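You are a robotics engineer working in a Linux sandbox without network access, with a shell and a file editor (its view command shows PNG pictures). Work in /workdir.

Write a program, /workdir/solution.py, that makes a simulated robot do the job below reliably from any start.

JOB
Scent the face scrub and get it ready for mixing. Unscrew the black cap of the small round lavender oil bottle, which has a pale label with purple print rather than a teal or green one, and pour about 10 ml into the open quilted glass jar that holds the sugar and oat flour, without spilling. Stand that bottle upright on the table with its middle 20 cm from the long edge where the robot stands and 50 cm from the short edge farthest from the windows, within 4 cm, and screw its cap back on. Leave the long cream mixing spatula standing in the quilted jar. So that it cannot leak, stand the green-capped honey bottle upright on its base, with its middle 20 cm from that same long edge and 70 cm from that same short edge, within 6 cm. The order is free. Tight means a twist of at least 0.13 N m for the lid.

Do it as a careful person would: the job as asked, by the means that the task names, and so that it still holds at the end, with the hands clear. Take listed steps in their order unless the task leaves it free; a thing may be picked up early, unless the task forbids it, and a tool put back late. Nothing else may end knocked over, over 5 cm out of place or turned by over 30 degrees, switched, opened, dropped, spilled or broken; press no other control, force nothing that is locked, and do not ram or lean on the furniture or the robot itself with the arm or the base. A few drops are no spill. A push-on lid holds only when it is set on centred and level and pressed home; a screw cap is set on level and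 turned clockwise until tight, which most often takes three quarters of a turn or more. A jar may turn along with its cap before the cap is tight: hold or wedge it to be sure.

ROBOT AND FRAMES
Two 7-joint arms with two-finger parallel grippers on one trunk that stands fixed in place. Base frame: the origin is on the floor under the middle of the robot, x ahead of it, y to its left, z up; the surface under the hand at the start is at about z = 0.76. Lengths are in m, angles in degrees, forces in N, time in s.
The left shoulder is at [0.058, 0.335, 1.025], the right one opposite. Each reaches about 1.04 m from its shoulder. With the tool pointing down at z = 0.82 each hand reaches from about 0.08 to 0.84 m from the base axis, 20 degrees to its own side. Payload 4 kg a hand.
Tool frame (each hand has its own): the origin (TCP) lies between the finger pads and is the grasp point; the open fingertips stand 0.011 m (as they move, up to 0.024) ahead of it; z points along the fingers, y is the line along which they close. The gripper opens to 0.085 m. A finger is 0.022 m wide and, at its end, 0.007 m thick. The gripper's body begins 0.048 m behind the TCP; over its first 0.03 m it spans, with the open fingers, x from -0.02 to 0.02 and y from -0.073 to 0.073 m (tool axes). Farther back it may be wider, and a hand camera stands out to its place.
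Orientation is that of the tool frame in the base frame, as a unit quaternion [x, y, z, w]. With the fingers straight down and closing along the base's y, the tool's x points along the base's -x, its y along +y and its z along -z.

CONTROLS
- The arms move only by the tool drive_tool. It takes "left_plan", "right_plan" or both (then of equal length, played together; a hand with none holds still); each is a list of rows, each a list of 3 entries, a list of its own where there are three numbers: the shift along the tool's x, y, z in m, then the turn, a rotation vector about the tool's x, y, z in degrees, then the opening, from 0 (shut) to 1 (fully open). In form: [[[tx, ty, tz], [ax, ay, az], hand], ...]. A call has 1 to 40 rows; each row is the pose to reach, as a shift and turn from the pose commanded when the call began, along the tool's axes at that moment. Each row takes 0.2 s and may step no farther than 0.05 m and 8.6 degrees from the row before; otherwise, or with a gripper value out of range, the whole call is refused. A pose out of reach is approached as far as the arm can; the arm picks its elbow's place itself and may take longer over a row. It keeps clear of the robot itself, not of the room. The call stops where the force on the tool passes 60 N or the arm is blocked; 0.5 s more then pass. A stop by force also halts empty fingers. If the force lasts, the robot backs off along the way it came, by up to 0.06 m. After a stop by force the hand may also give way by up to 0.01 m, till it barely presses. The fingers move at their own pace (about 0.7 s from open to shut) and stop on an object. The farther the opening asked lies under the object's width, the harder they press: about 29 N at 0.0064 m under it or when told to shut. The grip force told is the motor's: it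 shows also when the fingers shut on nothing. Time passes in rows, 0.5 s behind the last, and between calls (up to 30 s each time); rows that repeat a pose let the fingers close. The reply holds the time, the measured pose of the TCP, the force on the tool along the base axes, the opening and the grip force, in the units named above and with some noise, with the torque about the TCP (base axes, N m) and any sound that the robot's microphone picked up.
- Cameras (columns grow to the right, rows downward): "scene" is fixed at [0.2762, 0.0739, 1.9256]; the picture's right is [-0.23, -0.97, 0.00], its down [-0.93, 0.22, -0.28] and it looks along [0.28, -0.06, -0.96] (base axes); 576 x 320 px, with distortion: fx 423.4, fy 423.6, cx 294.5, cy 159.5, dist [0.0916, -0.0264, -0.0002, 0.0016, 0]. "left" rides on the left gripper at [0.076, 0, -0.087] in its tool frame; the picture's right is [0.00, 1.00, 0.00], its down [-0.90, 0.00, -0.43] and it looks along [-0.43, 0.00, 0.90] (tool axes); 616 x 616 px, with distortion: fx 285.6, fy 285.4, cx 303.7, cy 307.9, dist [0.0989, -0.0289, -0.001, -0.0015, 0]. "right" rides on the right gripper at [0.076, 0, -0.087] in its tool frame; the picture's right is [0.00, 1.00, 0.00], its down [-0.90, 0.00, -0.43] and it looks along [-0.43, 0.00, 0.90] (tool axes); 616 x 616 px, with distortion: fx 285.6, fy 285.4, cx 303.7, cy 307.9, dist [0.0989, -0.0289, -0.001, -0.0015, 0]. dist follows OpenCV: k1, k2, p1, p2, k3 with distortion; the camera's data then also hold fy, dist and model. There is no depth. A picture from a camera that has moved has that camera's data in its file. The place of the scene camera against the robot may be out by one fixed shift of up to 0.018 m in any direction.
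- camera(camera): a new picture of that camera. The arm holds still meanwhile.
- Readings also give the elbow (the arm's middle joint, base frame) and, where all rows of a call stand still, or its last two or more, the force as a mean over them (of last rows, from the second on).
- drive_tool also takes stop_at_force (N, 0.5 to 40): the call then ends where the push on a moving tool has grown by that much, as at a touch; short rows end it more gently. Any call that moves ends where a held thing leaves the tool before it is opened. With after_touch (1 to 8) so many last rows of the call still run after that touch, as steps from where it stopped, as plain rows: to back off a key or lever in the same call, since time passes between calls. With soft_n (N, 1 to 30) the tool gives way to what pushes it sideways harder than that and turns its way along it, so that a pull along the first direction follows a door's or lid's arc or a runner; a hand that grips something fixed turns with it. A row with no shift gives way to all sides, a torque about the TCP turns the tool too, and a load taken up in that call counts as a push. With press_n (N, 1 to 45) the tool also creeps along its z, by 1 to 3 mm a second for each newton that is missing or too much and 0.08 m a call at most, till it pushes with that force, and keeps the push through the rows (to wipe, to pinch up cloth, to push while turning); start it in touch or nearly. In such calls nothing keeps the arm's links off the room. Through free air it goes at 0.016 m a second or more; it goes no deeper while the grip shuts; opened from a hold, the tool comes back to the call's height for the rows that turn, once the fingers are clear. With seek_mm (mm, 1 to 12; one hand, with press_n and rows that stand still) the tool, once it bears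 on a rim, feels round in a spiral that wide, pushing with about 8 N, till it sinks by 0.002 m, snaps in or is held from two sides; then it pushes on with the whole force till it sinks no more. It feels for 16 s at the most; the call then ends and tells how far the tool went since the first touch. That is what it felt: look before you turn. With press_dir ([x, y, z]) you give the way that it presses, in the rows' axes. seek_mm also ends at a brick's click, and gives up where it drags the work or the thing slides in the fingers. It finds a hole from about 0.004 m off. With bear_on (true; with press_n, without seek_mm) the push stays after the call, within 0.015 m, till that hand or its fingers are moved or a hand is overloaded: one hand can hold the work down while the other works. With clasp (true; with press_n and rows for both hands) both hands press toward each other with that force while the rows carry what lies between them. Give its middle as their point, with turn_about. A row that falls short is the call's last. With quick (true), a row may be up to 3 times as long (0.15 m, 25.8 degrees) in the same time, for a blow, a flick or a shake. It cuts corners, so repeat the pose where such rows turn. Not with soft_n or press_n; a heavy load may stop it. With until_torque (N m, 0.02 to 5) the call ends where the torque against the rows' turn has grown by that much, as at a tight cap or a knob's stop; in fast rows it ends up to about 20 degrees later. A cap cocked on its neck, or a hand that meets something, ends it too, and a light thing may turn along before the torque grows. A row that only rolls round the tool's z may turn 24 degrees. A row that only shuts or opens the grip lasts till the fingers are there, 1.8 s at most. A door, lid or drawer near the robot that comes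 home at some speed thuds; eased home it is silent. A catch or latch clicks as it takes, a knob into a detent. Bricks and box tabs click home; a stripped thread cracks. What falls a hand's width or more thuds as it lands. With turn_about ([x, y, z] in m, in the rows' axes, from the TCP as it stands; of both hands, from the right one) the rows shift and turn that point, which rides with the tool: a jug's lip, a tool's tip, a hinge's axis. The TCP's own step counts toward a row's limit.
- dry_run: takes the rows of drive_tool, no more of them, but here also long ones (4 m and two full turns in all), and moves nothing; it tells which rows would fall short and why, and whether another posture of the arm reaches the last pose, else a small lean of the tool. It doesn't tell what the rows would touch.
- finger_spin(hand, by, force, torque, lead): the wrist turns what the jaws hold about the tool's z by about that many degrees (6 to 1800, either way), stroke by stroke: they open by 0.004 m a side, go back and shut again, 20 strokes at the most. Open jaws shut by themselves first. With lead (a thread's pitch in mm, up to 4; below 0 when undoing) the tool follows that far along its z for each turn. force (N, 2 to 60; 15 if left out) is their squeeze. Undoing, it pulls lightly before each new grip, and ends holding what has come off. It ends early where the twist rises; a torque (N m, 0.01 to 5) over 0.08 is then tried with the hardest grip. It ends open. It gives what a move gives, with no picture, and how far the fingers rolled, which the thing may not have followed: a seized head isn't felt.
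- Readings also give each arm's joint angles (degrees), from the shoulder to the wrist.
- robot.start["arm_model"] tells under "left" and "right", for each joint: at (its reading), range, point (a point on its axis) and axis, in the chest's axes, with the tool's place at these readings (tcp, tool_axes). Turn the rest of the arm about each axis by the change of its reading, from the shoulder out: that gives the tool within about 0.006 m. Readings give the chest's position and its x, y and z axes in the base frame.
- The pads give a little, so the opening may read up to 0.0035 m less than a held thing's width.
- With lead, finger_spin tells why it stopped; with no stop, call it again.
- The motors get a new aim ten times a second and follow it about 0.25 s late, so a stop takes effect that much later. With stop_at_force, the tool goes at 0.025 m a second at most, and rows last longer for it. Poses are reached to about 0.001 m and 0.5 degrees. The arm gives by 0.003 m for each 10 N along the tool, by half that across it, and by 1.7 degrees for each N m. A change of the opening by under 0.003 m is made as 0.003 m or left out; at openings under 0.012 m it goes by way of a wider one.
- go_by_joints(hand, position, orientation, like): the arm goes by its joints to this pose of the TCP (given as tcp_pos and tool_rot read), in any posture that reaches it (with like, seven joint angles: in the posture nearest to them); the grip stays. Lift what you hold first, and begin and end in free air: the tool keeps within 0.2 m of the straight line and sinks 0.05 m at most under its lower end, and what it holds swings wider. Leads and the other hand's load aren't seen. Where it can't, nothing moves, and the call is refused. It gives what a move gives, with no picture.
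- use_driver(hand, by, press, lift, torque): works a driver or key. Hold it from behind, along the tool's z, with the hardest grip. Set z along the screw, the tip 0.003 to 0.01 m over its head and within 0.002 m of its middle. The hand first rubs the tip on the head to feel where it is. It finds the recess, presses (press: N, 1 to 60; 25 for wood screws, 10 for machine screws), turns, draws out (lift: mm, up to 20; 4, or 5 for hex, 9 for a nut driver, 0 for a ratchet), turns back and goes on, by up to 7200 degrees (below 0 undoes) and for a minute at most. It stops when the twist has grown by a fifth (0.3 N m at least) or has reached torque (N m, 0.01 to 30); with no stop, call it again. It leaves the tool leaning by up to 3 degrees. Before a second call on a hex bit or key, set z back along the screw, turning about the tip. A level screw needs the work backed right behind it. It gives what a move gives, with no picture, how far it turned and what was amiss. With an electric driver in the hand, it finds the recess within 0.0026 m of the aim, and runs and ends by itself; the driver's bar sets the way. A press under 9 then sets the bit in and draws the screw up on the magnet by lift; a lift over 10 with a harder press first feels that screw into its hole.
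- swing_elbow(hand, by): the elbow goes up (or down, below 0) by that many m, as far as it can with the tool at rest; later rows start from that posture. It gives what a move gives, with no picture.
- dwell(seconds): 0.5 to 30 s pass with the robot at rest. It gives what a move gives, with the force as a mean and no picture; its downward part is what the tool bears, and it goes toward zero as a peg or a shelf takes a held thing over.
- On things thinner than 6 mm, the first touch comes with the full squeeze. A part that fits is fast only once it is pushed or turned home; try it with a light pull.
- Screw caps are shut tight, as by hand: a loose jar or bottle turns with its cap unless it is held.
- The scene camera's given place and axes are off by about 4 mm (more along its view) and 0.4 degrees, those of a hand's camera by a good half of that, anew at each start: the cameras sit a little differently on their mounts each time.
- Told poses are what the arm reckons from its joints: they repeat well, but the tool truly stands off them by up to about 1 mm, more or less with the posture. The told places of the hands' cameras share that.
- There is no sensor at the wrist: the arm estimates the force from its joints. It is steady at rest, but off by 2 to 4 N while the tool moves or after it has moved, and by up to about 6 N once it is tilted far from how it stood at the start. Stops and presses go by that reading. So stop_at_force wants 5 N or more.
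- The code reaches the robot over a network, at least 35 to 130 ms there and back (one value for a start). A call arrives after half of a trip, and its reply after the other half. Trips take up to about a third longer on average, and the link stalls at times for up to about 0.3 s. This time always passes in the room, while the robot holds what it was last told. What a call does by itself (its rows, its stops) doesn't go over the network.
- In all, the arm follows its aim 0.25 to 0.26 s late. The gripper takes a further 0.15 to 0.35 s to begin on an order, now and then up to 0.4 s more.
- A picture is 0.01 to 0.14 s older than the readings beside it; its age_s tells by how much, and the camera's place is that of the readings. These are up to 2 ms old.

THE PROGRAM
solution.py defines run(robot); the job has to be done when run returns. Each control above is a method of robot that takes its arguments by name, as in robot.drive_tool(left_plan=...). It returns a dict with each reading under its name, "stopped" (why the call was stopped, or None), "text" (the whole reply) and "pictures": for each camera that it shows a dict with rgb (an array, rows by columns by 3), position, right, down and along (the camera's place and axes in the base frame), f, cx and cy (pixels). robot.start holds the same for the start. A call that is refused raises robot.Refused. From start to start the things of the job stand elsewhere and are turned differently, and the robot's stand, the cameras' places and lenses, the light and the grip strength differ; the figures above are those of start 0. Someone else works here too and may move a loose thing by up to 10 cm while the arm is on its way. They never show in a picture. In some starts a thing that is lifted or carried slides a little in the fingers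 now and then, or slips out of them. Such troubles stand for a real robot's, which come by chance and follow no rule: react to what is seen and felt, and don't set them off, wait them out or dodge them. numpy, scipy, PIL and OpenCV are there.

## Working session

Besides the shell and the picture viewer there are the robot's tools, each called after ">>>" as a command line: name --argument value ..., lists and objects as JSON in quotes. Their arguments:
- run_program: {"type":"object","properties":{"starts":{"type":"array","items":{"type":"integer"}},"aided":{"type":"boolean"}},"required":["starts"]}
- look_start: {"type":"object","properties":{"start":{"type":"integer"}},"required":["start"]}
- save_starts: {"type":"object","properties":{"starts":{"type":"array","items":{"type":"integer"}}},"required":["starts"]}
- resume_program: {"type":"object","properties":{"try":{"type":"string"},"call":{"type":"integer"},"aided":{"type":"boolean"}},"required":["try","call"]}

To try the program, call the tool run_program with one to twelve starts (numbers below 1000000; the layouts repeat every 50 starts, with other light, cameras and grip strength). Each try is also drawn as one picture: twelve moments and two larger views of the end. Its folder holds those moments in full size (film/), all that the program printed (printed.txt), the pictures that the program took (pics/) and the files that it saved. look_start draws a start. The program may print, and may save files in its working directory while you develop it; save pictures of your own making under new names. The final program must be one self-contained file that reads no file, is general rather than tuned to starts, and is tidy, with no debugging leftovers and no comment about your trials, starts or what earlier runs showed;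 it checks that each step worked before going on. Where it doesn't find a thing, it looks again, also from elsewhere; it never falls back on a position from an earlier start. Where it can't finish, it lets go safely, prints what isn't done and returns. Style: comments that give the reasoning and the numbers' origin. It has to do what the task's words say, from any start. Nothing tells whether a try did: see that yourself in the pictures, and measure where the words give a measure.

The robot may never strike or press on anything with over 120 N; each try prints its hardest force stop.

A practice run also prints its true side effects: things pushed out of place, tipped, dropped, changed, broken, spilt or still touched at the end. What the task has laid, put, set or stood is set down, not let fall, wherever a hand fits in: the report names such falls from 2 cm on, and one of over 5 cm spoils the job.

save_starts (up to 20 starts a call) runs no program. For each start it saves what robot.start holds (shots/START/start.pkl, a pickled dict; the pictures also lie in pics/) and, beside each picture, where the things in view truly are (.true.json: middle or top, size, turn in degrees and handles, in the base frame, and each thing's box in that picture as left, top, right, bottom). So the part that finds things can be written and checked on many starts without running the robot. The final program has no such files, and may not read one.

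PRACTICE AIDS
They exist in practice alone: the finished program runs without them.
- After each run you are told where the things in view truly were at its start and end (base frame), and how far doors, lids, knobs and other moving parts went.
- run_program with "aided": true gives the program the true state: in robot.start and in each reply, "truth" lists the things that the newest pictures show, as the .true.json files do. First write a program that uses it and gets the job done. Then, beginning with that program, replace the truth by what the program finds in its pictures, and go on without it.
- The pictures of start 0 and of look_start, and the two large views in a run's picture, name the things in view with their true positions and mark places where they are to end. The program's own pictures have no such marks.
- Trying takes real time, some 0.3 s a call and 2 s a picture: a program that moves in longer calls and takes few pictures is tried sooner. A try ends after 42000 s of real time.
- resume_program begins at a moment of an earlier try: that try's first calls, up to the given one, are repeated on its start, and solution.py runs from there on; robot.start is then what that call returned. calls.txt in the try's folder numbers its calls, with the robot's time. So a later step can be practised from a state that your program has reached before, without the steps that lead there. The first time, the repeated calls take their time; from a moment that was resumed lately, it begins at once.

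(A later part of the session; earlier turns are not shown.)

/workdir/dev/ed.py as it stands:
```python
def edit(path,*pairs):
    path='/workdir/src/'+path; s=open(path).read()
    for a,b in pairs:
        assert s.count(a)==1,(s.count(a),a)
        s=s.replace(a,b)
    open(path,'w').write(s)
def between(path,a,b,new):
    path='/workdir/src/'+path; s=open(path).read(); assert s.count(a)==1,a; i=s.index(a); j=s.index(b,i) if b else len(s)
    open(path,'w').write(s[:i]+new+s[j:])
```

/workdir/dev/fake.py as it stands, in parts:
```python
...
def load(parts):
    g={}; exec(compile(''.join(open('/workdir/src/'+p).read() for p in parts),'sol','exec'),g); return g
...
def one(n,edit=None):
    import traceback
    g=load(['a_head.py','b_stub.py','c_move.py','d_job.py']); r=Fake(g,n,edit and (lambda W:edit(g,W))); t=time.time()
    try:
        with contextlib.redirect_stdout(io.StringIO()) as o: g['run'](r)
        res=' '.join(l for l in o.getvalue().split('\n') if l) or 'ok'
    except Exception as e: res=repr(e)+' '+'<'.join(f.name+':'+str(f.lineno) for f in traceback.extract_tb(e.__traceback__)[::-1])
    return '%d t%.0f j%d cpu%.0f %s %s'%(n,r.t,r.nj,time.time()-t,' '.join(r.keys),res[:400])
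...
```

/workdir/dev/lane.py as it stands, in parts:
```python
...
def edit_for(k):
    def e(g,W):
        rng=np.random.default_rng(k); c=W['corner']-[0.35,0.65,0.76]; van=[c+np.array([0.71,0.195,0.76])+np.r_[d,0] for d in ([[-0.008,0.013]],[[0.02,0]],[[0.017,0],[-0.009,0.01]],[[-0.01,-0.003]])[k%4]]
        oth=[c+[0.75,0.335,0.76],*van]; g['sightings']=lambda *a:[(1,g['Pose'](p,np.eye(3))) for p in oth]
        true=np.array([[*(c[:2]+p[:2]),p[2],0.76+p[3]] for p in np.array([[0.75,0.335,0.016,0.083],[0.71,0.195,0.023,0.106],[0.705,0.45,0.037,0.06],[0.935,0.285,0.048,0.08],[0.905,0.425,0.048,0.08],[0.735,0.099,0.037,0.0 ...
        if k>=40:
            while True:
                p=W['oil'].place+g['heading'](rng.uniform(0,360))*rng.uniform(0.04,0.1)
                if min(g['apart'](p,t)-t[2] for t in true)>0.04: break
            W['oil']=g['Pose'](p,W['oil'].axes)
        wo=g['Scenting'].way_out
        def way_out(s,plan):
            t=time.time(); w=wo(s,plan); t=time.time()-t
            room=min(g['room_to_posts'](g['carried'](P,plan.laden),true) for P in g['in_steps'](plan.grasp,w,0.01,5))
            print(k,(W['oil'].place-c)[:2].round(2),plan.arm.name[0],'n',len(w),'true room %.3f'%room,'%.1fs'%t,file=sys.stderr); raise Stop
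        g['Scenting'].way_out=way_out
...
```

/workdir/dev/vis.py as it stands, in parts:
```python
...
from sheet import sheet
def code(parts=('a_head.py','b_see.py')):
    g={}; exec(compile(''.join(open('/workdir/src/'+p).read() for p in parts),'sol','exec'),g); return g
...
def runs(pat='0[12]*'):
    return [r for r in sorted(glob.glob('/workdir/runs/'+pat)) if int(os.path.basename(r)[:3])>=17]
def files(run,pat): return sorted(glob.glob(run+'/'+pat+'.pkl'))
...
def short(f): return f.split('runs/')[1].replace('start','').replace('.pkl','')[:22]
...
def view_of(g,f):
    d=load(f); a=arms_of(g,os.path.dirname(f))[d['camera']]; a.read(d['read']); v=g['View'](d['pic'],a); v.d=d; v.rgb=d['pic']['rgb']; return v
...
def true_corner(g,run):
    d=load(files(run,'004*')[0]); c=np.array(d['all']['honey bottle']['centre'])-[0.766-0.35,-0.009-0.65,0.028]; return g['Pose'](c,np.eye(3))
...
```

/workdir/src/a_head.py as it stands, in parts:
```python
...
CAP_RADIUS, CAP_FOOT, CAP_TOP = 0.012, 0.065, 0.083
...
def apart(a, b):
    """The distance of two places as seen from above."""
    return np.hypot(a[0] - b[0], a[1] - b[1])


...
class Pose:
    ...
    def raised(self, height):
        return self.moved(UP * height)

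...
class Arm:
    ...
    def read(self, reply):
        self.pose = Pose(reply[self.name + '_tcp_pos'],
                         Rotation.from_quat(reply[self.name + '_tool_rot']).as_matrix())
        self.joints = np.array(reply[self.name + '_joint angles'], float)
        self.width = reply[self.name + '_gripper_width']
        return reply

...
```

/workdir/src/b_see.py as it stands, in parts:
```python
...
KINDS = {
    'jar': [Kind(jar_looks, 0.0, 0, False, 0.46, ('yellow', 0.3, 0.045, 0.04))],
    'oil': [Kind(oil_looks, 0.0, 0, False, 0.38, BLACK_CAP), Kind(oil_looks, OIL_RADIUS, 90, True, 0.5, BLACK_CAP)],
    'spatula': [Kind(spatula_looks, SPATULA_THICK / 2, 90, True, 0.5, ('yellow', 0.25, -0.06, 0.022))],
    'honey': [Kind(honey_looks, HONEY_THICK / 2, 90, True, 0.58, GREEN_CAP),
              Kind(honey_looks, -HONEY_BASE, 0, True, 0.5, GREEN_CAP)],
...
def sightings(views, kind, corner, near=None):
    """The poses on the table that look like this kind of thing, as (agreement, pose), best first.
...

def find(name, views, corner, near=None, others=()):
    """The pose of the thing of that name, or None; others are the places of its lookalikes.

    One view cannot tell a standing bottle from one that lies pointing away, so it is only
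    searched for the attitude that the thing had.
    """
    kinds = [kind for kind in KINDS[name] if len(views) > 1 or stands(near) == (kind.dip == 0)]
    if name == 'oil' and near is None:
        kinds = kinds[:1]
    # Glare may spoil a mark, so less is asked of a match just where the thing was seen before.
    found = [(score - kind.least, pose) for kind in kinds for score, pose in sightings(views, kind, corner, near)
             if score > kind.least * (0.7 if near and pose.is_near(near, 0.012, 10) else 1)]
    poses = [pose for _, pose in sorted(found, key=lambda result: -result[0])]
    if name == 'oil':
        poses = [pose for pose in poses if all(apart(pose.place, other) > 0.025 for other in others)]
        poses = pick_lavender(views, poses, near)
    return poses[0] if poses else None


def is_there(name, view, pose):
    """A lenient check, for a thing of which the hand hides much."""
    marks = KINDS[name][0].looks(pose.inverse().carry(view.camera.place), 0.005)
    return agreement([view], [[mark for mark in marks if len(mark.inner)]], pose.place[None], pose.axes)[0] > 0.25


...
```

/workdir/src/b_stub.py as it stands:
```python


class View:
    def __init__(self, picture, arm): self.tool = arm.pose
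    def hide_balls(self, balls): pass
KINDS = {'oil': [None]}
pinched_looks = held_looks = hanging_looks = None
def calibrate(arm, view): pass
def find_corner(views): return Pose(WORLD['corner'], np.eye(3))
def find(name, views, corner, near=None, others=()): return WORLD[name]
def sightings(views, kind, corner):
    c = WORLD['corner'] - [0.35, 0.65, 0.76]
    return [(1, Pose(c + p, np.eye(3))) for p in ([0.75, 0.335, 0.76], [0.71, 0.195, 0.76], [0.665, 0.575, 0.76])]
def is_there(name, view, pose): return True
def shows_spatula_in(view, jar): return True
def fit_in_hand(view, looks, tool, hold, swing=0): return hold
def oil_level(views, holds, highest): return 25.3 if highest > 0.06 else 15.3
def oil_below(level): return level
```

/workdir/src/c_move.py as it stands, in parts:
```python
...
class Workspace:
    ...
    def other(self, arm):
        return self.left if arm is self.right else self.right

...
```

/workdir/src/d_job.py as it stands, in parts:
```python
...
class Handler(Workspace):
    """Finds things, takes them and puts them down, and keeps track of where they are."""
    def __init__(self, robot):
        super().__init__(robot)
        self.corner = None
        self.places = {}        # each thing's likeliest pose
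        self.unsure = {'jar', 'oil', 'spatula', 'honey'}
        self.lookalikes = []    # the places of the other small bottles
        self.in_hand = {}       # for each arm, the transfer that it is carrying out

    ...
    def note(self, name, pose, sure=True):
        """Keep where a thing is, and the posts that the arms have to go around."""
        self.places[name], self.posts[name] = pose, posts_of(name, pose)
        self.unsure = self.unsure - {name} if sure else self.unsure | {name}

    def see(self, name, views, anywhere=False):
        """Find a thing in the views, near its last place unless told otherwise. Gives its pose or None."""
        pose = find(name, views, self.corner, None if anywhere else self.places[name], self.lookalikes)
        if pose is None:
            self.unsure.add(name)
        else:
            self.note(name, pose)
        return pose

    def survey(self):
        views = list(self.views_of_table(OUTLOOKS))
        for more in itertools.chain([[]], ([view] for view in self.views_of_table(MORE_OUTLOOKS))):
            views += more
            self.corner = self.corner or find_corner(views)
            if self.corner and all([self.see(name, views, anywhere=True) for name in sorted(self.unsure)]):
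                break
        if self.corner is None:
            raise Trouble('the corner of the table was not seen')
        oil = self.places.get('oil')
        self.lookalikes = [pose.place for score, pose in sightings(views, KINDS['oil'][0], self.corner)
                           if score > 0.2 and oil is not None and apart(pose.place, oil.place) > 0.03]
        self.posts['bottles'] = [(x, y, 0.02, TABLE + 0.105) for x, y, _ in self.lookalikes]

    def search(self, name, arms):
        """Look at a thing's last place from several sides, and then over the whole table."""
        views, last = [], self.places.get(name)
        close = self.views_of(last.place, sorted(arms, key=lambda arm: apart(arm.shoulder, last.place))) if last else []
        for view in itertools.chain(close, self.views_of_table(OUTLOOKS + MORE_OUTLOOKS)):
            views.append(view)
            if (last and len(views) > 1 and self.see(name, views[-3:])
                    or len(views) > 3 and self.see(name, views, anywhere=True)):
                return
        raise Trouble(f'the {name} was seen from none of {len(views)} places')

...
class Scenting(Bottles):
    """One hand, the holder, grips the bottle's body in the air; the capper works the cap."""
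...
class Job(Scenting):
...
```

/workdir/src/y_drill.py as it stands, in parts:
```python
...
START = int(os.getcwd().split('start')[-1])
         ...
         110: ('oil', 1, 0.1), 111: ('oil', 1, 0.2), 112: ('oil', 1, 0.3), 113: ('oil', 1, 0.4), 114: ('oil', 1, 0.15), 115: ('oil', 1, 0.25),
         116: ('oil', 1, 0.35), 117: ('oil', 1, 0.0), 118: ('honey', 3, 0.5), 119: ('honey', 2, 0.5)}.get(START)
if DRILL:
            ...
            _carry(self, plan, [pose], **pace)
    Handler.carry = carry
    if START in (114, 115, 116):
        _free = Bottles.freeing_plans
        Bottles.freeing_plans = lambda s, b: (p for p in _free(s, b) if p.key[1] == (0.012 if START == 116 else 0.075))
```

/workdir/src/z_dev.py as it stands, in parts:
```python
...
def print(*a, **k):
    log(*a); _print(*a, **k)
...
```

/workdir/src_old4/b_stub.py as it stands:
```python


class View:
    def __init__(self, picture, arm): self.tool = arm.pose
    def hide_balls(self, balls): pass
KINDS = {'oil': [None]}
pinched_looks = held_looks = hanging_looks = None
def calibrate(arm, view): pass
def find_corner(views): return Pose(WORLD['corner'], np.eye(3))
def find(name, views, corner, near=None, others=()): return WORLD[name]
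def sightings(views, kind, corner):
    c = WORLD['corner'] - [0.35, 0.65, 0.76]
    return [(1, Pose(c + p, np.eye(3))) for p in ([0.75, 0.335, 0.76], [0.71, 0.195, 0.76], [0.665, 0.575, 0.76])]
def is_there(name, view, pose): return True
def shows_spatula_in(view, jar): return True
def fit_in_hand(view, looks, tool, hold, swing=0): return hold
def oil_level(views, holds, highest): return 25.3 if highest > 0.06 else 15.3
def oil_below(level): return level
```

```bash
cd /workdir; cat > dev/alike.py <<'E'
from dev.vis import *
g=code()
for r in runs('02[4-7]*')[int(sys.argv[1])::2]:
    fs=files(r,'00[1-4]*')
    if len(fs)<4 or not load(fs[0])['truth']: continue
    V=[view_of(g,f) for f in fs]; c=true_corner(g,r); off=c.place-[0.35,0.65,0.76]
    res=g['sightings'](V,g['KINDS']['oil'][0],c); out=[]
    for s,P in res:
        if s>0.2:
            s2,Q=max((g['refine'](V,g['oil_looks'],P.raised(h),g['SHIFTS'],(0.008,0.005,0.003,0.002)) for h in (0,0.02)),key=lambda r:r[0])
            for nm,p in (('van',[0.71,0.195]),('tea',[0.75,0.335])):
                p=np.r_[p,0.76]+off
                if g['apart'](P.place,p)<0.06: out.append((nm,round(float(s2),2),np.round((Q.place-p)*1000).astype(int).tolist()))
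    print(short(fs[0])[:7],sorted(out),flush=True)
E
(python -m dev.alike 0 & python -m dev.alike 1; wait) | sed "s/'//g; s/, /,/g" | cut -c1-170 | paste - -
```

```text
024_11/ [(tea,0.57,[-4,1,6]),(van,0.48,[-1,2,25])]	024_10/ [(tea,0.49,[23,6,-33]),(van,0.48,[-2,2,25])]
024_16/ [(tea,0.5,[-3,-2,0]),(van,0.44,[-3,-2,27])]	024_17/ [(tea,0.56,[-1,-1,5]),(van,0.39,[-12,-1,55])]
024_21/ [(tea,0.54,[24,8,-29]),(van,0.5,[-1,1,25])]	024_23/ [(tea,0.6,[24,13,-28]),(van,0.33,[5,-1,25]),(van,0.34,[-11,-2,47])]
024_29/ [(tea,0.56,[-2,-1,-2]),(van,0.52,[-13,3,40])]	024_3/0 [(tea,0.53,[-4,-3,4]),(van,0.49,[-11,2,36])]
024_33/ [(tea,0.58,[17,10,-25]),(van,0.44,[-7,2,28]),(van,0.47,[-53,4,82])]	024_36/ [(tea,0.52,[38,14,-40]),(van,0.51,[-4,3,28])]
024_4/0 [(tea,0.56,[1,1,-1]),(van,0.46,[-13,4,44])]	024_5/0 [(tea,0.61,[33,17,-36]),(van,0.39,[-6,3,34]),(van,0.41,[-31,-2,66])]
025_11/ [(tea,0.54,[-4,0,6]),(van,0.47,[-2,1,25])]	025_56/ [(tea,0.56,[26,8,-30]),(van,0.53,[-12,4,46])]
025_57/ [(tea,0.49,[6,1,-6]),(van,0.46,[0,1,29])]	025_58/ [(tea,0.62,[36,17,-38]),(van,0.43,[7,3,18]),(van,0.44,[7,2,19])]
025_62/ [(tea,0.58,[8,4,-11]),(van,0.45,[-8,4,40])]	025_63/ [(tea,0.55,[-2,-3,1]),(van,0.4,[-30,-4,71]),(van,0.42,[-34,3,75])]
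025_64/ [(tea,0.57,[-3,0,1]),(van,0.51,[-13,4,42])]	025_65/ [(tea,0.5,[14,9,-19]),(van,0.41,[-34,5,74]),(van,0.42,[-35,5,76])]
025_67/ [(tea,0.56,[14,8,-18]),(van,0.36,[-7,-3,47])]	025_68/ [(tea,0.58,[17,7,-22]),(van,0.4,[-31,-4,74]),(van,0.41,[-34,-4,78])]
025_69/ [(tea,0.58,[-4,1,3]),(van,0.5,[-9,5,35])]	025_86/ [(tea,0.51,[24,6,-27]),(van,0.42,[-14,3,39])]
026_100 [(tea,0.47,[-10,-1,8]),(van,0.49,[-4,1,25])]	026_102 [(tea,0.57,[8,2,-11]),(van,0.54,[-14,3,44])]
026_101 [(tea,0.56,[44,18,-50]),(van,0.38,[-11,-5,38]),(van,0.4,[-2,8,-12])]	026_104 [(tea,0.56,[1,-1,0]),(van,0.48,[-9,1,38])]
026_103 [(tea,0.55,[10,4,-17]),(van,0.5,[-10,4,36]),(van,0.52,[-1,2,22])]	026_106 [(tea,0.57,[-1,1,-2]),(van,0.47,[-25,8,59])]
026_105 [(tea,0.48,[26,12,-26]),(van,0.4,[-5,2,34]),(van,0.42,[9,1,17])]	026_108 [(tea,0.58,[29,9,-28]),(van,0.43,[7,-2,21]),(van,0.43,[7,-2,21])]
026_107 [(tea,0.53,[-4,2,4]),(van,0.46,[0,1,22])]	027_100 [(tea,0.49,[-10,-1,9]),(van,0.49,[-4,1,25])]
026_109 [(tea,0.48,[-3,-1,0]),(van,0.4,[-12,2,38])]	027_110 [(tea,0.46,[-9,1,8]),(van,0.45,[-3,3,25])]
027_105 [(tea,0.48,[25,12,-26]),(van,0.4,[-5,2,32]),(van,0.42,[10,1,14])]	027_112 [(tea,0.55,[-2,0,1]),(van,0.56,[-20,8,59])]
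027_111 [(tea,0.52,[-4,1,7]),(van,0.49,[-1,2,26])]	027_114 [(tea,0.54,[17,5,-26]),(van,0.46,[0,-1,21])]
027_113 [(tea,0.51,[7,2,-6]),(van,0.39,[-23,-3,65]),(van,0.4,[-23,-3,67])]	027_116 [(tea,0.47,[-5,-1,7]),(van,0.47,[-1,0,24])]
027_115 [(tea,0.56,[12,3,-14]),(van,0.42,[-32,-5,77]),(van,0.42,[-31,-5,75])]	027_118 [(tea,0.6,[18,10,-22]),(van,0.42,[-34,-3,77]),(van,0.42,[-32,-3,74])]
027_117 [(tea,0.52,[9,7,-11]),(van,0.38,[-7,-1,49])]	027_119 [(tea,0.53,[-6,-1,7]),(van,0.51,[-14,5,44])]
```

```bash
cd /workdir; cat > dev/alike.py <<'E'
from dev.vis import *
g=code()
for r in runs('02[4-7]*')[int(sys.argv[1])::2]:
    fs=files(r,'00[1-4]*')
    if len(fs)<4 or not load(fs[0])['truth']: continue
    V=[view_of(g,f) for f in fs]; c=true_corner(g,r); off=c.place-[0.35,0.65,0.76]
    K=g['KINDS']['oil'][0]; res=sorted(g['sightings'](V,K,c)+g['sightings'](V,K._replace(height=0.024),c),key=lambda r:-r[0]); out=[]
    for i,(s,P) in enumerate(res):
        if s>0.2:
            for nm,p in (('van',[0.71,0.195]),('tea',[0.75,0.335])):
                p=np.r_[p,0.76]+off
                if g['apart'](P.place,p)<0.06: out.append((nm,round(float(s),2),np.round((P.place-p)*1000).astype(int).tolist()))
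    print(short(fs[0])[:7],[o for o in out if o[0]=='tea'][:2],[o for o in out if o[0]=='van'][:2],flush=True)
E
(python -m dev.alike 0 & python -m dev.alike 1; wait) | sed "s/'//g; s/, /,/g; s/(tea,//g; s/(van,//g" | cut -c1-170 | paste - -
```

```text
024_11/ [0.51,[-17,-2,24]),0.49,[0,1,0])] [0.47,[-2,2,24]),0.39,[-7,-1,0])]	024_10/ [0.45,[-2,2,0]),0.42,[-19,-1,24])] [0.46,[-2,1,24]),0.38,[-10,0,0])]
024_16/ [0.5,[-3,-2,0]),0.46,[-21,-6,24])] [0.41,[-3,-3,24]),0.38,[-11,-3,0])]	024_17/ [0.57,[2,1,0]),0.5,[-13,-9,24])] [0.36,[1,3,24]),0.35,[15,2,0])]
024_21/ [0.52,[-3,0,0]),0.48,[-24,-6,24])] [0.51,[-1,1,24]),0.36,[-5,0,0])]	024_23/ [0.59,[2,1,0]),0.53,[-15,-9,24])] [0.36,[19,1,0]),0.33,[6,-1,24])]
024_29/ [0.55,[-2,-1,0]),0.5,[-20,-7,24])] [0.54,[-2,0,24]),0.35,[-8,11,0])]	024_3/0 [0.54,[-1,-2,0]),0.47,[-19,-8,24])] [0.47,[-3,0,24]),0.37,[-8,10,0])]
024_33/ [0.54,[-6,-1,0]),0.48,[-26,-10,24])] [0.41,[-4,2,24]),0.4,[15,1,0])]	024_36/ [0.49,[0,2,0]),0.44,[-21,-4,24])] [0.43,[-1,4,24]),0.35,[-4,12,0])]
024_4/0 [0.56,[1,1,0]),0.51,[-17,-6,24])] [0.43,[0,1,24]),0.37,[-8,13,0])]	024_5/0 [0.58,[1,1,0]),0.52,[-20,-8,24])] [0.4,[3,2,24]),0.38,[20,2,0])]
025_11/ [0.51,[-17,-2,24]),0.5,[0,0,0])] [0.47,[-2,1,24]),0.38,[-8,-1,0])]	025_56/ [0.54,[3,0,0]),0.49,[-15,-6,24])] [0.48,[2,1,24]),0.38,[-6,13,0])]
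025_57/ [0.48,[3,0,0]),0.46,[-12,-3,24])] [0.43,[0,1,24]),0.33,[1,11,0])]	025_58/ [0.59,[2,1,0]),0.53,[-19,-9,24])] [0.41,[4,2,24]),0.36,[-7,11,0])]
025_62/ [0.58,[1,1,0]),0.53,[-14,-6,24])] [0.38,[0,2,24]),0.34,[-7,13,0])]	025_63/ [0.55,[-1,-2,0]),0.48,[-18,-12,24])] [0.35,[17,-1,0]),0.31,[3,-3,24])]
025_65/ [0.49,[-1,0,0]),0.43,[-18,-10,24])] [0.37,[0,3,24]),0.36,[16,2,0])]	025_64/ [0.57,[-2,0,0]),0.51,[-19,-6,24])] [0.52,[-3,1,24]),0.34,[-9,12,0])]
025_68/ [0.58,[0,-3,0]),0.51,[-16,-12,24])] [0.34,[17,-1,0]),0.34,[-15,-7,24])]	025_67/ [0.54,[3,0,0]),0.49,[-12,-10,24])] [0.37,[16,1,0]),0.37,[3,2,24])]
025_86/ [0.48,[-1,-1,0]),0.43,[-21,-8,24])] [0.46,[-2,1,24]),0.35,[-4,10,0])]	025_69/ [0.59,[-2,2,0]),0.51,[-20,-5,24])] [0.54,[-1,2,24]),0.32,[-7,12,0])]
026_101 [0.55,[0,-3,0]),0.48,[-22,-13,24])] [0.4,[2,-2,24]),0.38,[20,-2,0])]	026_100 [0.45,[-23,-3,24]),0.45,[-3,-1,0])] [0.49,[-4,1,24]),0.41,[-10,-1,0])]
026_103 [0.54,[-3,0,0]),0.48,[-20,-6,24])] [0.5,[-2,2,24]),0.32,[-13,14,0])]	026_102 [0.56,[0,-1,0]),0.5,[-17,-7,24])] [0.54,[-1,0,24]),0.3,[-6,-2,0])]
026_105 [0.47,[3,1,0]),0.42,[-18,-9,24])] [0.39,[3,2,24]),0.35,[22,1,0])]	026_104 [0.56,[1,-1,0]),0.51,[-16,-7,24])] [0.41,[0,0,24]),0.37,[-9,13,0])]
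026_107 [0.53,[-2,3,0]),0.5,[-16,0,24])] [0.46,[0,-2,24]),0.34,[-4,-1,0])]	026_106 [0.57,[-2,1,0]),0.52,[-19,-5,24])] [0.48,[-2,3,24]),0.33,[-10,14,0])]
026_109 [0.48,[-3,-1,0]),0.43,[-20,-7,24])] [0.42,[-3,1,24]),0.3,[-10,11,0])]	026_108 [0.56,[3,-3,0]),0.51,[-18,-12,24])] [0.42,[4,-2,24]),0.33,[-6,6,0])]
027_105 [0.47,[1,1,0]),0.42,[-20,-9,24])] [0.4,[2,2,24]),0.36,[21,1,0])]	027_100 [0.46,[-3,0,0]),0.45,[-23,-3,24])] [0.49,[-4,2,24]),0.42,[-10,-1,0])]
027_111 [0.52,[2,2,0]),0.47,[-16,-1,24])] [0.46,[-1,2,24]),0.37,[-8,1,0])]	027_110 [0.46,[-3,2,0]),0.43,[-21,-2,24])] [0.45,[-3,3,24]),0.39,[-9,0,0])]
027_113 [0.51,[3,0,0]),0.46,[-14,-10,24])] [0.34,[19,1,0]),0.32,[6,-1,24])]	027_112 [0.55,[-2,0,0]),0.5,[-16,-6,24])] [0.48,[-3,2,24]),0.37,[9,-2,0])]
027_115 [0.55,[1,-2,0]),0.51,[-16,-13,24])] [0.35,[18,-1,0]),0.34,[1,0,24])]	027_114 [0.52,[-2,-2,0]),0.47,[-20,-7,24])] [0.46,[-1,0,24]),0.31,[-13,12,0])]
027_117 [0.52,[3,2,0]),0.47,[-11,-8,24])] [0.32,[-2,12,0]),0.31,[6,-1,24])]	027_116 [0.47,[0,0,0]),0.43,[-17,-4,24])] [0.47,[-1,0,24]),0.37,[-8,-1,0])]
027_119 [0.54,[0,1,0]),0.49,[-18,-6,24])] [0.5,[-1,2,24]),0.31,[-5,12,0])]	027_118 [0.57,[1,0,0]),0.52,[-17,-10,24])] [0.36,[16,1,0]),0.33,[1,1,24])]
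```

```bash
cd /workdir; cat > t.py <<'E'
from dev.ed import *
edit('b_see.py',
('''def is_there(name, view, pose):''','''def other_bottles(views, corner, lavender):
    """Posts for the small bottles around the lavender.

    Oil bottles match by 0.45 or more. What matches less is taken for a taller and wider one, as the
    vanilla is, since its cap would otherwise put it 0.02 m off its place.
    """
    posts = []
    for taller, least, radius in ((0.0, 0.435, 0.02), (0.024, 0.22, 0.025)):
        for score, pose in sightings(views, KINDS['oil'][0]._replace(height=taller), corner):
            if score > least and all(apart(pose.place, known) > 0.04 for known in [lavender.place, *posts]):
                posts.append((*pose.place[:2], radius, pose.place[2] + CAP_TOP + 0.005))
    return posts


def is_there(name, view, pose):'''),
('''def find(name, views, corner, near=None, others=()):
    """The pose of the thing of that name, or None; others are the places of its lookalikes.''','''def find(name, views, corner, near=None, others=()):
    """The pose of the thing of that name, or None; others are the posts of the oil's lookalikes.'''),
('''apart(pose.place, other) > 0.025 for other in others''','''apart(pose.place, other) > other[2] + 0.008 for other in others'''))
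between('d_job.py',"        oil = self.places.get('oil')\n","\n    def search(",'''        if 'oil' in self.places:
            self.posts['bottles'] = other_bottles(views, self.corner, self.places['oil'])
''')
edit('d_job.py',("        self.lookalikes = []    # the places of the other small bottles\n",""),
("None if anywhere else self.places[name], self.lookalikes)","None if anywhere else self.places[name],\n                    self.posts.get('bottles', ()))"))
edit('b_stub.py',('''def is_there(''','''def other_bottles(views, corner, oil):
    c = WORLD['corner'] - [0.35, 0.65, 0.76]
    return [(c[0] + x, c[1] + y, r, 0.76 + h) for x, y, r, h in ([0.75, 0.335, 0.02, 0.088], [0.71, 0.195, 0.025, 0.112], [0.665, 0.575, 0.02, 0.088])]
def is_there('''))
E
python t.py; grep -n "def survey" -A16 src/d_job.py; cat > dev/alike.py <<'E'
from dev.vis import *
g=code()
for r in runs('02[4-7]*')[int(sys.argv[1])::2]:
    fs=files(r,'00[1-4]*')
    if len(fs)<4 or not load(fs[0])['truth']: continue
    V=[view_of(g,f) for f in fs]; c=true_corner(g,r); off=c.place-[0.35,0.65,0.76]
    ps=g['other_bottles'](V,c,g['Pose'](off+[0.785,0.265,0.76],np.eye(3))); out=[]
    for P in ps:
        for nm,p in (('v',[0.71,0.195]),('t',[0.75,0.335]),('e',[0.665,0.575])):
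            p=np.array(p)+off[:2]
            if g['apart'](P,p)<0.04: out.append(nm+'%d,%d,%d'%(*np.round((P[:2]-p)*1000),P[2]*1000)); break
        else:
            if P[0]-off[0]<0.97: out.append('X%.2f,%.2f'%tuple(P[:2]-off[:2]))
    print(short(fs[0])[:7],*sorted(out),flush=True)
E
(python -m dev.alike 0 & python -m dev.alike 1; wait) | paste - - -
```

```text
112:    def survey(self):
113-        views = list(self.views_of_table(OUTLOOKS))
114-        for more in itertools.chain([[]], ([view] for view in self.views_of_table(MORE_OUTLOOKS))):
115-            views += more
116-            self.corner = self.corner or find_corner(views)
117-            if self.corner and all([self.see(name, views, anywhere=True) for name in sorted(self.unsure)]):
118-                break
119-        if self.corner is None:
120-            raise Trouble('the corner of the table was not seen')
121-        if 'oil' in self.places:
122-            self.posts['bottles'] = other_bottles(views, self.corner, self.places['oil'])
123-
124-    def search(self, name, arms):
125-        """Look at a thing's last place from several sides, and then over the whole table."""
126-        views, last = [], self.places.get(name)
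127-        close = self.views_of(last.place, sorted(arms, key=lambda arm: apart(arm.shoulder, last.place))) if last else []
128-        for view in itertools.chain(close, self.views_of_table(OUTLOOKS + MORE_OUTLOOKS)):
024_11/ X0.96,0.53 e1,1,20 t0,1,20 v-2,2,25	024_10/ X0.96,0.53 e0,2,20 t-2,2,20 v-2,1,25	024_16/ X0.96,0.53 e-1,-4,20 t-3,-2,20 v-3,-3,25
024_17/ e3,2,20 t2,1,20 v1,3,25	024_21/ X0.95,0.52 e-2,-1,20 t-3,0,20 v-1,1,25	024_23/ X0.96,0.52 e2,1,20 t2,1,20 v6,-1,25
024_29/ e-1,-3,20 t-2,-1,20 v-2,0,25	024_3/0 e1,-2,20 t-1,-2,20 v-3,0,25	024_33/ X0.94,0.51 e-6,-3,20 t-6,-1,20 v-4,2,25
024_36/ X0.96,0.53 e2,3,20 t0,2,20 v-1,4,25	024_5/0 X0.95,0.52 e0,1,20 t1,1,20 v3,2,25	024_4/0 e1,1,20 t1,1,20 v0,1,25
025_11/ X0.97,0.54 e1,1,20 t0,0,20 v-2,1,25	025_56/ e4,1,20 t3,0,20 v2,1,25	025_57/ e3,1,20 t3,0,20 v0,1,25
025_58/ e4,3,20 t2,1,20 v4,2,25	025_63/ e-1,-4,20 t-1,-2,20 v3,-3,25	025_62/ X0.97,0.53 e1,1,20 t1,1,20 v0,2,25
025_65/ X0.96,0.52 e-1,0,20 t-1,0,20 v0,3,25	025_64/ e-1,1,20 t-2,0,20 v-3,1,25	025_68/ X0.96,0.51 e1,-4,20 t0,-3,20 v-15,-7,25
025_67/ e3,0,20 t3,0,20 v3,2,25	025_86/ e1,-2,20 t-1,-1,20 v-2,1,25	025_69/ e-2,1,20 t-2,2,20 v-1,2,25
026_101 e1,-4,20 t0,-3,20 v2,-2,25	026_100 X0.95,0.53 e0,-1,20 t-3,-1,20 v-4,1,25	026_103 X0.95,0.52 e-1,-1,20 t-3,0,20 v-2,2,25
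026_102 e1,-1,20 t0,-1,20 v-1,0,25	026_105 e3,1,20 t3,1,20 v3,2,25	026_104 e3,1,20 t1,-1,20 v0,0,25
026_107 X0.97,0.53 e1,2,20 t-2,3,20 v0,-2,25	026_106 e-1,0,20 t-2,1,20 v-2,3,25	026_109 e-1,-1,20 t-3,-1,20 v-3,1,25
026_108 e4,-3,20 t3,-3,20 v4,-2,25	027_105 X0.95,0.52 e1,0,20 t1,1,20 v2,2,25	027_100 X0.95,0.53 e1,0,20 t-3,0,20 v-4,2,25
027_111 e2,2,20 t2,2,20 v-1,2,25	027_110 X0.96,0.53 e-2,2,20 t-3,2,20 v-3,3,25	027_113 X0.96,0.52 e2,-1,20 t3,0,20 v6,-1,25
027_112 X0.97,0.52 e-1,0,20 t-2,0,20 v-3,2,25	027_115 e0,-5,20 t1,-2,20 v1,0,25	027_114 X0.95,0.52 e-1,-3,20 t-2,-2,20 v-1,0,25
027_117 e3,4,20 t3,2,20 v6,-1,25	027_116 X0.96,0.53 e3,0,20 t0,0,20 v-1,0,25	027_119 e1,1,20 t0,1,20 v-1,2,25
027_118 t1,0,20 v1,1,25		
```

```bash
cd /workdir; cat > t.py <<'E'
from dev.ed import *
edit('d_job.py',('''        if 'oil' in self.places:
            self.posts['bottles'] = other_bottles(views, self.corner, self.places['oil'])
''',''),
('''        else:
            self.note(name, pose)
        return pose
''','''        else:
            self.note(name, pose)
            if name == 'oil' and 'bottles' not in self.posts:
                self.posts['bottles'] = other_bottles(views, self.corner, pose)
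        return pose
'''))
s=open('dev/lane.py').read()
s=s.replace("([[-0.008,0.013]],[[0.02,0]],[[0.017,0],[-0.009,0.01]],[[-0.01,-0.003]])","([[-0.002,0.004]],[[0.006,0]],[[0.0,0]],[[-0.004,-0.003]])")
s=s.replace("g['sightings']=lambda *a:[(1,g['Pose'](p,np.eye(3))) for p in oth]","g['other_bottles']=lambda *a:[(*oth[0][:2],0.02,0.848),(*oth[1][:2],0.025,0.872)]")
open('dev/lane.py','w').write(s)
E
python t.py; (timeout 570 python dev/lane.py $(seq 0 2 119) 2> v/f1.txt &  timeout 570 python dev/lane.py $(seq 1 2 119) 2> v/f2.txt; wait); sort -n v/f1.txt v/f2.txt | sed 's/true room//; s/ 0\.[0-9]s//' | cut -c1-130 > v/f3.txt; head -40 v/f3.txt | awk '{print $6,$7}' | sort | uniq -c; tail -80 v/f3.txt | awk '$NF<0.016'; tail -80 v/f3.txt | grep -c "n 2"
```

```text
      1 4 0.024
      1 4 0.025
     24 4 0.027
     14 4 0.028
48 [0.7  0.26] l n 2  0.013
49 [0.76 0.23] l n 2  0.013
67 [0.73 0.26] l n 2  0.015
90 [0.72 0.26] l n 2  0.011
99 [0.71 0.26] l n 2  0.011
55
```

```bash
cd /workdir; cat > t.py <<'E'
from dev.ed import *
edit('y_drill.py',
('''118: ('honey', 3, 0.5),''','''120: ('oil', 1, 0.0), 121: ('oil', 1, 0.3), 122: ('oil', 1, 0.6), 123: ('oil', 2, 0.5), 124: ('oil', 3, 0.9), 125: ('oil', 3, 0.5),
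         118: ('honey', 3, 0.5),'''),
('''    Handler.carry = carry
''','''    Handler.carry = carry
    if START >= 120:
        Job.undone = lambda self: [t for t in _undone(self) if t in ('pour', 'oil')]
        Scenting.uncap = Scenting.recap = lambda self: None
        Scenting.dose = lambda self: setattr(self, 'poured', 10)
'''))
E
python t.py; cd src; cat a_head.py b_see.py c_move.py d_job.py z_dev.py y_drill.py > ../solution.py; cd ..; python -m py_compile solution.py && echo ok; sh dev/ff.sh 110 | awk '{print $NF}' | sort | uniq -c
```

```text
ok
     40 ok
```

>>> run_program --starts '[113,120,121,122,123,124,125]' --aided true

```text
start 113: the program ran to its end; ended at 129 s after 66 calls; force stops 0; side effects: lavender oil was dropped, not set down; lavender oil/cap was dropped, not set down; picture: runs/028_start113/film.png
truly, at the start (base frame, m): lavender oil bottle middle [0.735, 0.365, 0.8], turned -80.0 degrees; quilted glass jar middle [0.921, 0.077, 0.811], turned 38.0 degrees; mixing spatula middle [0.468, -0.261, 0.762], turned 119.0 degrees; honey bottle middle [0.716, 0.091, 0.788], turned -66.0 degrees; vanilla cap middle [0.66, 0.295, 0.858], turned -78.0 degrees; vanilla extract bottle middle [0.66, 0.295, 0.811], turned -78.0 degrees; lid middle [0.7, 0.435, 0.834], turned -105.0 degrees; lid middle [0.735, 0.365, 0.834], turned -80.0 degrees; tea tree oil bottle middle [0.7, 0.435, 0.8], turned -105.0 degrees; gift jar lid middle [0.655, 0.55, 0.811], turned -90.0 degrees
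truly, at the end (base frame, m): lavender oil bottle middle [0.507, 0.251, 0.8], turned 69.0 degrees; quilted glass jar middle [0.921, 0.077, 0.811], turned 38.0 degrees; mixing spatula middle [0.468, -0.261, 0.762], turned 119.0 degrees; honey bottle middle [0.716, 0.091, 0.788], turned -66.0 degrees; lid middle [0.507, 0.251, 0.834], turned 69.0 degrees; vanilla cap middle [0.662, 0.295, 0.858], turned -80.0 degrees; lid middle [0.7, 0.435, 0.834], turned -105.0 degrees; gift jar lid middle [0.655, 0.55, 0.811], turned -90.0 degrees; kitchen scale tare button middle [0.589, -0.58, 0.779], slid to -0.0 (shut 0.0, open 0.002); vanilla extract bottle middle [0.662, 0.295, 0.811], turned -80.0 degrees; lid middle [0.615, 0.675, 0.834], turned -70.0 degrees; tea tree oil bottle middle [0.7, 0.435, 0.8], turned -105.0 degrees; small gift jar middle [0.655, 0.55, 0.788], turned -90.0 degrees; kitchen scale middle [0.675, -0.525, 0.769], turned -90.0 degrees; small measuring spoon middle [0.691, -0.349, 0.765], turned -2.0 degrees; eucalyptus oil bottle middle [0.615, 0.675, 0.8], turned -70.0 degrees
truly, parts that move: kitchen scale tare button slides from 0 (shut) to 2 (open) mm: -0 at the start, -0 to -0 on the way, -0 at the end; honey flip lid turns from 0 (shut) to 165 (open) degrees: 0 at the start, 0 to 0 on the way, 0 at the end
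Trying to stand the lavender bottle at its place: the oil slipped out of the fingers.

start 120: the program ran to its end; ended at 138 s after 77 calls; force stops 0; side effects: none; picture: runs/028_start120/film.png
truly, at the start (base frame, m): lavender oil bottle middle [0.735, 0.315, 0.8], turned -80.0 degrees; quilted glass jar middle [0.944, 0.003, 0.811], turned -92.0 degrees; mixing spatula middle [0.505, -0.234, 0.762], turned -180.0 degrees; honey bottle middle [0.716, 0.041, 0.788], turned -66.0 degrees; vanilla cap middle [0.66, 0.245, 0.858], turned -78.0 degrees
truly, at the end (base frame, m): lavender oil bottle middle [0.503, 0.199, 0.8], turned -98.0 degrees; quilted glass jar middle [0.944, 0.003, 0.811], turned -92.0 degrees; white table top [0.7, 0.0, 0.76], turned -90.0 degrees; mixing spatula middle [0.505, -0.234, 0.762], turned -180.0 degrees; honey bottle middle [0.716, 0.041, 0.788], turned -66.0 degrees; lid middle [0.503, 0.199, 0.834], turned -98.0 degrees; gift jar lid middle [0.655, 0.5, 0.811], turned -90.0 degrees; vanilla cap middle [0.66, 0.245, 0.858], turned -78.0 degrees; lid middle [0.7, 0.385, 0.834], turned -105.0 degrees; small gift jar middle [0.655, 0.5, 0.788], turned -90.0 degrees; tea tree oil bottle middle [0.7, 0.385, 0.8], turned -105.0 degrees; eucalyptus oil bottle middle [0.615, 0.625, 0.8], turned -70.0 degrees; kitchen scale tare button middle [0.589, -0.63, 0.779], slid to -0.0 (shut 0.0, open 0.002); vanilla extract bottle middle [0.66, 0.245, 0.811], turned -78.0 degrees; small measuring spoon middle [0.691, -0.399, 0.765], turned -2.0 degrees; kitchen scale middle [0.675, -0.575, 0.769], turned -90.0 degrees
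truly, parts that move: honey flip lid turns from 0 (shut) to 165 (open) degrees: 0 at the start, 0 to 0 on the way, 0 at the end; kitchen scale tare button slides from 0 (shut) to 2 (open) mm: -0 at the start, -0 to -0 on the way, -0 at the end
Trying to pour 10 ml of the lavender oil into the jar: the oil slipped out of the fingers.

start 121: the program ran to its end; ended at 544 s after 122 calls; force stops 0; side effects: lavender oil tipped; lavender oil was dropped, not set down; lavender oil/cap was dropped, not set down; picture: runs/028_start121/film.png
truly, at the start (base frame, m): lavender oil bottle middle [0.785, 0.315, 0.8], turned -80.0 degrees; quilted glass jar middle [0.611, -0.127, 0.811], turned 170.0 degrees; mixing spatula middle [0.632, -0.277, 0.762], turned -83.0 degrees; honey bottle middle [0.766, 0.041, 0.788], turned -66.0 degrees
truly, at the end (base frame, m): lavender oil bottle middle [0.791, 0.372, 0.776], turned -68.0 degrees; quilted glass jar middle [0.611, -0.127, 0.811], turned 170.0 degrees; white table top [0.75, 0.0, 0.76], turned -90.0 degrees; mixing spatula middle [0.632, -0.277, 0.762], turned -83.0 degrees; honey bottle middle [0.766, 0.041, 0.788], turned -66.0 degrees; gift jar lid middle [0.705, 0.5, 0.811], turned -90.0 degrees; lid middle [0.665, 0.625, 0.834], turned -70.0 degrees; vanilla cap middle [0.71, 0.245, 0.858], turned -78.0 degrees; lid middle [0.75, 0.385, 0.834], turned -106.0 degrees; small gift jar middle [0.705, 0.5, 0.788], turned -90.0 degrees; kitchen scale tare button middle [0.639, -0.63, 0.779], slid to -0.0 (shut 0.0, open 0.002); eucalyptus oil bottle middle [0.665, 0.625, 0.8], turned -70.0 degrees
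truly, parts that move: honey flip lid turns from 0 (shut) to 165 (open) degrees: 0 at the start, 0 to 0 on the way, 0 at the end; kitchen scale tare button slides from 0 (shut) to 2 (open) mm: -0 at the start, -0 to -0 on the way, -0 at the end
Trying to pour 10 ml of the lavender oil into the jar: the oil slipped out of the fingers.
Trying to pour 10 ml of the lavender oil into the jar: the oil slipped out of the fingers.
Trying to pour 10 ml of the lavender oil into the jar: no hand can take the oil at [0.83 0.39 0.78].
Trying to pour 10 ml of the lavender oil into the jar: no hand can take the oil at [0.83 0.39 0.78].
Trying to pour 10 ml of the lavender oil into the jar: no hand can take the oil at [0.83 0.39 0.78].
Trying to stand the lavender bottle at its place: no hand can take the oil at [0.83 0.39 0.78].
Trying to stand the lavender bottle at its place: no hand can take the oil at [0.83 0.39 0.78].
Trying to stand the lavender bottle at its place: no hand can take the oil at [0.83 0.39 0.78].
Trying to stand the lavender bottle at its place: no hand can take the oil at [0.83 0.39 0.78].
Trying to stand the lavender bottle at its place: no hand can take the oil at [0.83 0.39 0.78].
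Not done: pour 10 ml of the lavender oil into the jar.
Not done: stand the lavender bottle at its place.

start 122: the program ran to its end; ended at 145 s after 80 calls; force stops 0; side effects: none; picture: runs/028_start122/film.png
truly, at the start (base frame, m): lavender oil bottle middle [0.685, 0.315, 0.8], turned -80.0 degrees; quilted glass jar middle [0.796, -0.082, 0.811], turned 2.0 degrees; mixing spatula middle [0.488, -0.125, 0.762], turned 135.0 degrees; honey bottle middle [0.666, 0.041, 0.788], turned -66.0 degrees
truly, at the end (base frame, m): lavender oil bottle middle [0.448, 0.198, 0.8], turned -79.0 degrees; quilted glass jar middle [0.796, -0.082, 0.811], turned 2.0 degrees; white table top [0.65, 0.0, 0.76], turned -90.0 degrees; mixing spatula middle [0.488, -0.125, 0.762], turned 135.0 degrees; honey bottle middle [0.666, 0.041, 0.788], turned -66.0 degrees; lid middle [0.448, 0.198, 0.834], turned -79.0 degrees; gift jar lid middle [0.605, 0.5, 0.811], turned -90.0 degrees; lid middle [0.65, 0.385, 0.834], turned -105.0 degrees; vanilla cap middle [0.61, 0.245, 0.858], turned -78.0 degrees; small gift jar middle [0.605, 0.5, 0.788], turned -90.0 degrees; tea tree oil bottle middle [0.65, 0.385, 0.8], turned -105.0 degrees; vanilla extract bottle middle [0.61, 0.245, 0.811], turned -78.0 degrees; kitchen scale tare button middle [0.539, -0.63, 0.779], slid to -0.0 (shut 0.0, open 0.002); small measuring spoon middle [0.641, -0.399, 0.765], turned -2.0 degrees; kitchen scale middle [0.625, -0.575, 0.769], turned -90.0 degrees; medium measuring spoon middle [0.659, -0.35, 0.766], turned 7.0 degrees
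truly, parts that move: honey flip lid turns from 0 (shut) to 165 (open) degrees: 0 at the start, 0 to 0 on the way, 0 at the end; kitchen scale tare button slides from 0 (shut) to 2 (open) mm: -0 at the start, -0 to -0 on the way, -0 at the end
Trying to pour 10 ml of the lavender oil into the jar: the oil slipped out of the fingers.

start 123: the program ran to its end; ended at 146 s after 92 calls; force stops 0; side effects: none; picture: runs/028_start123/film.png
truly, at the start (base frame, m): lavender oil bottle middle [0.735, 0.365, 0.8], turned -80.0 degrees; quilted glass jar middle [0.541, -0.094, 0.811], turned -28.0 degrees; mixing spatula middle [0.465, -0.276, 0.762], turned 1.0 degrees; honey bottle middle [0.716, 0.091, 0.788], turned -66.0 degrees; vanilla cap middle [0.66, 0.295, 0.858], turned -78.0 degrees; large measuring spoon middle [0.715, -0.092, 0.769], turned 20.0 degrees
truly, at the end (base frame, m): lavender oil bottle middle [0.508, 0.25, 0.8], turned -95.0 degrees; quilted glass jar middle [0.541, -0.094, 0.811], turned -28.0 degrees; mixing spatula middle [0.465, -0.276, 0.762], turned 1.0 degrees; honey bottle middle [0.716, 0.091, 0.788], turned -66.0 degrees; lid middle [0.508, 0.25, 0.834], turned -95.0 degrees; vanilla cap middle [0.66, 0.295, 0.858], turned -78.0 degrees; lid middle [0.7, 0.435, 0.834], turned -105.0 degrees; kitchen scale tare button middle [0.589, -0.58, 0.779], slid to -0.0 (shut 0.0, open 0.002); vanilla extract bottle middle [0.66, 0.295, 0.811], turned -78.0 degrees; tea tree oil bottle middle [0.7, 0.435, 0.8], turned -105.0 degrees; kitchen scale middle [0.675, -0.525, 0.769], turned -90.0 degrees; small measuring spoon middle [0.691, -0.349, 0.765], turned -2.0 degrees
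truly, parts that move: honey flip lid turns from 0 (shut) to 165 (open) degrees: 0 at the start, 0 to 0 on the way, 0 at the end; kitchen scale tare button slides from 0 (shut) to 2 (open) mm: -0 at the start, -0 to -0 on the way, -0 at the end
Trying to pour 10 ml of the lavender oil into the jar: the oil slipped out of the fingers.

start 124: the program ran to its end; ended at 195 s after 110 calls; force stops 0; side effects: lavender oil was dropped, not set down; lavender oil/cap was dropped, not set down; picture: runs/028_start124/film.png
truly, at the start (base frame, m): lavender oil bottle middle [0.785, 0.365, 0.8], turned -80.0 degrees; quilted glass jar middle [0.75, -0.214, 0.811], turned -153.0 degrees; white table top [0.75, 0.05, 0.76], turned -90.0 degrees; mixing spatula middle [0.471, -0.209, 0.762], turned 124.0 degrees; honey bottle middle [0.766, 0.091, 0.788], turned -66.0 degrees
truly, at the end (base frame, m): lavender oil bottle middle [0.549, 0.251, 0.8], turned -78.0 degrees; quilted glass jar middle [0.75, -0.214, 0.811], turned -153.0 degrees; mixing spatula middle [0.471, -0.209, 0.762], turned 124.0 degrees; honey bottle middle [0.766, 0.091, 0.788], turned -66.0 degrees; lid middle [0.549, 0.251, 0.834], turned -78.0 degrees; vanilla cap middle [0.71, 0.295, 0.858], turned -78.0 degrees; kitchen scale tare button middle [0.639, -0.58, 0.779], slid to -0.0 (shut 0.0, open 0.002); lid middle [0.75, 0.435, 0.834], turned -105.0 degrees; gift jar lid middle [0.705, 0.55, 0.811], turned -90.0 degrees; vanilla extract bottle middle [0.71, 0.295, 0.811], turned -78.0 degrees; small gift jar middle [0.705, 0.55, 0.788], turned -90.0 degrees; tea tree oil bottle middle [0.75, 0.435, 0.8], turned -105.0 degrees
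truly, parts that move: kitchen scale tare button slides from 0 (shut) to 2 (open) mm: -0 at the start, -0 to -0 on the way, -0 at the end; honey flip lid turns from 0 (shut) to 165 (open) degrees: 0 at the start, 0 to 0 on the way, 0 at the end
Trying to pour 10 ml of the lavender oil into the jar: the oil slipped out of the fingers.

start 125: the program ran to its end; ended at 159 s after 91 calls; force stops 0; side effects: none; picture: runs/028_start125/film.png
truly, at the start (base frame, m): lavender oil bottle middle [0.785, 0.315, 0.8], turned -80.0 degrees; quilted glass jar middle [0.944, -0.059, 0.811], turned -150.0 degrees; white table top [0.75, 0.0, 0.76], turned -90.0 degrees; mixing spatula middle [0.693, -0.246, 0.762], turned -25.0 degrees; honey bottle middle [0.766, 0.041, 0.788], turned -66.0 degrees
truly, at the end (base frame, m): lavender oil bottle middle [0.55, 0.2, 0.8], turned -89.0 degrees; quilted glass jar middle [0.944, -0.059, 0.811], turned -150.0 degrees; white table top [0.75, 0.0, 0.76], turned -90.0 degrees; mixing spatula middle [0.693, -0.246, 0.762], turned -25.0 degrees; honey bottle middle [0.766, 0.041, 0.788], turned -66.0 degrees; lid middle [0.55, 0.2, 0.834], turned -89.0 degrees; gift jar lid middle [0.705, 0.5, 0.811], turned -90.0 degrees; lid middle [0.665, 0.625, 0.834], turned -70.0 degrees; vanilla cap middle [0.71, 0.245, 0.858], turned -78.0 degrees; lid middle [0.75, 0.385, 0.834], turned -105.0 degrees; small gift jar middle [0.705, 0.5, 0.788], turned -90.0 degrees; kitchen scale tare button middle [0.639, -0.63, 0.779], slid to -0.0 (shut 0.0, open 0.002); eucalyptus oil bottle middle [0.665, 0.625, 0.8], turned -70.0 degrees
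truly, parts that move: honey flip lid turns from 0 (shut) to 165 (open) degrees: 0 at the start, 0 to 0 on the way, 0 at the end; kitchen scale tare button slides from 0 (shut) to 2 (open) mm: -0 at the start, -0 to -0 on the way, -0 at the end
Trying to pour 10 ml of the lavender oil into the jar: the oil slipped out of the fingers.
```

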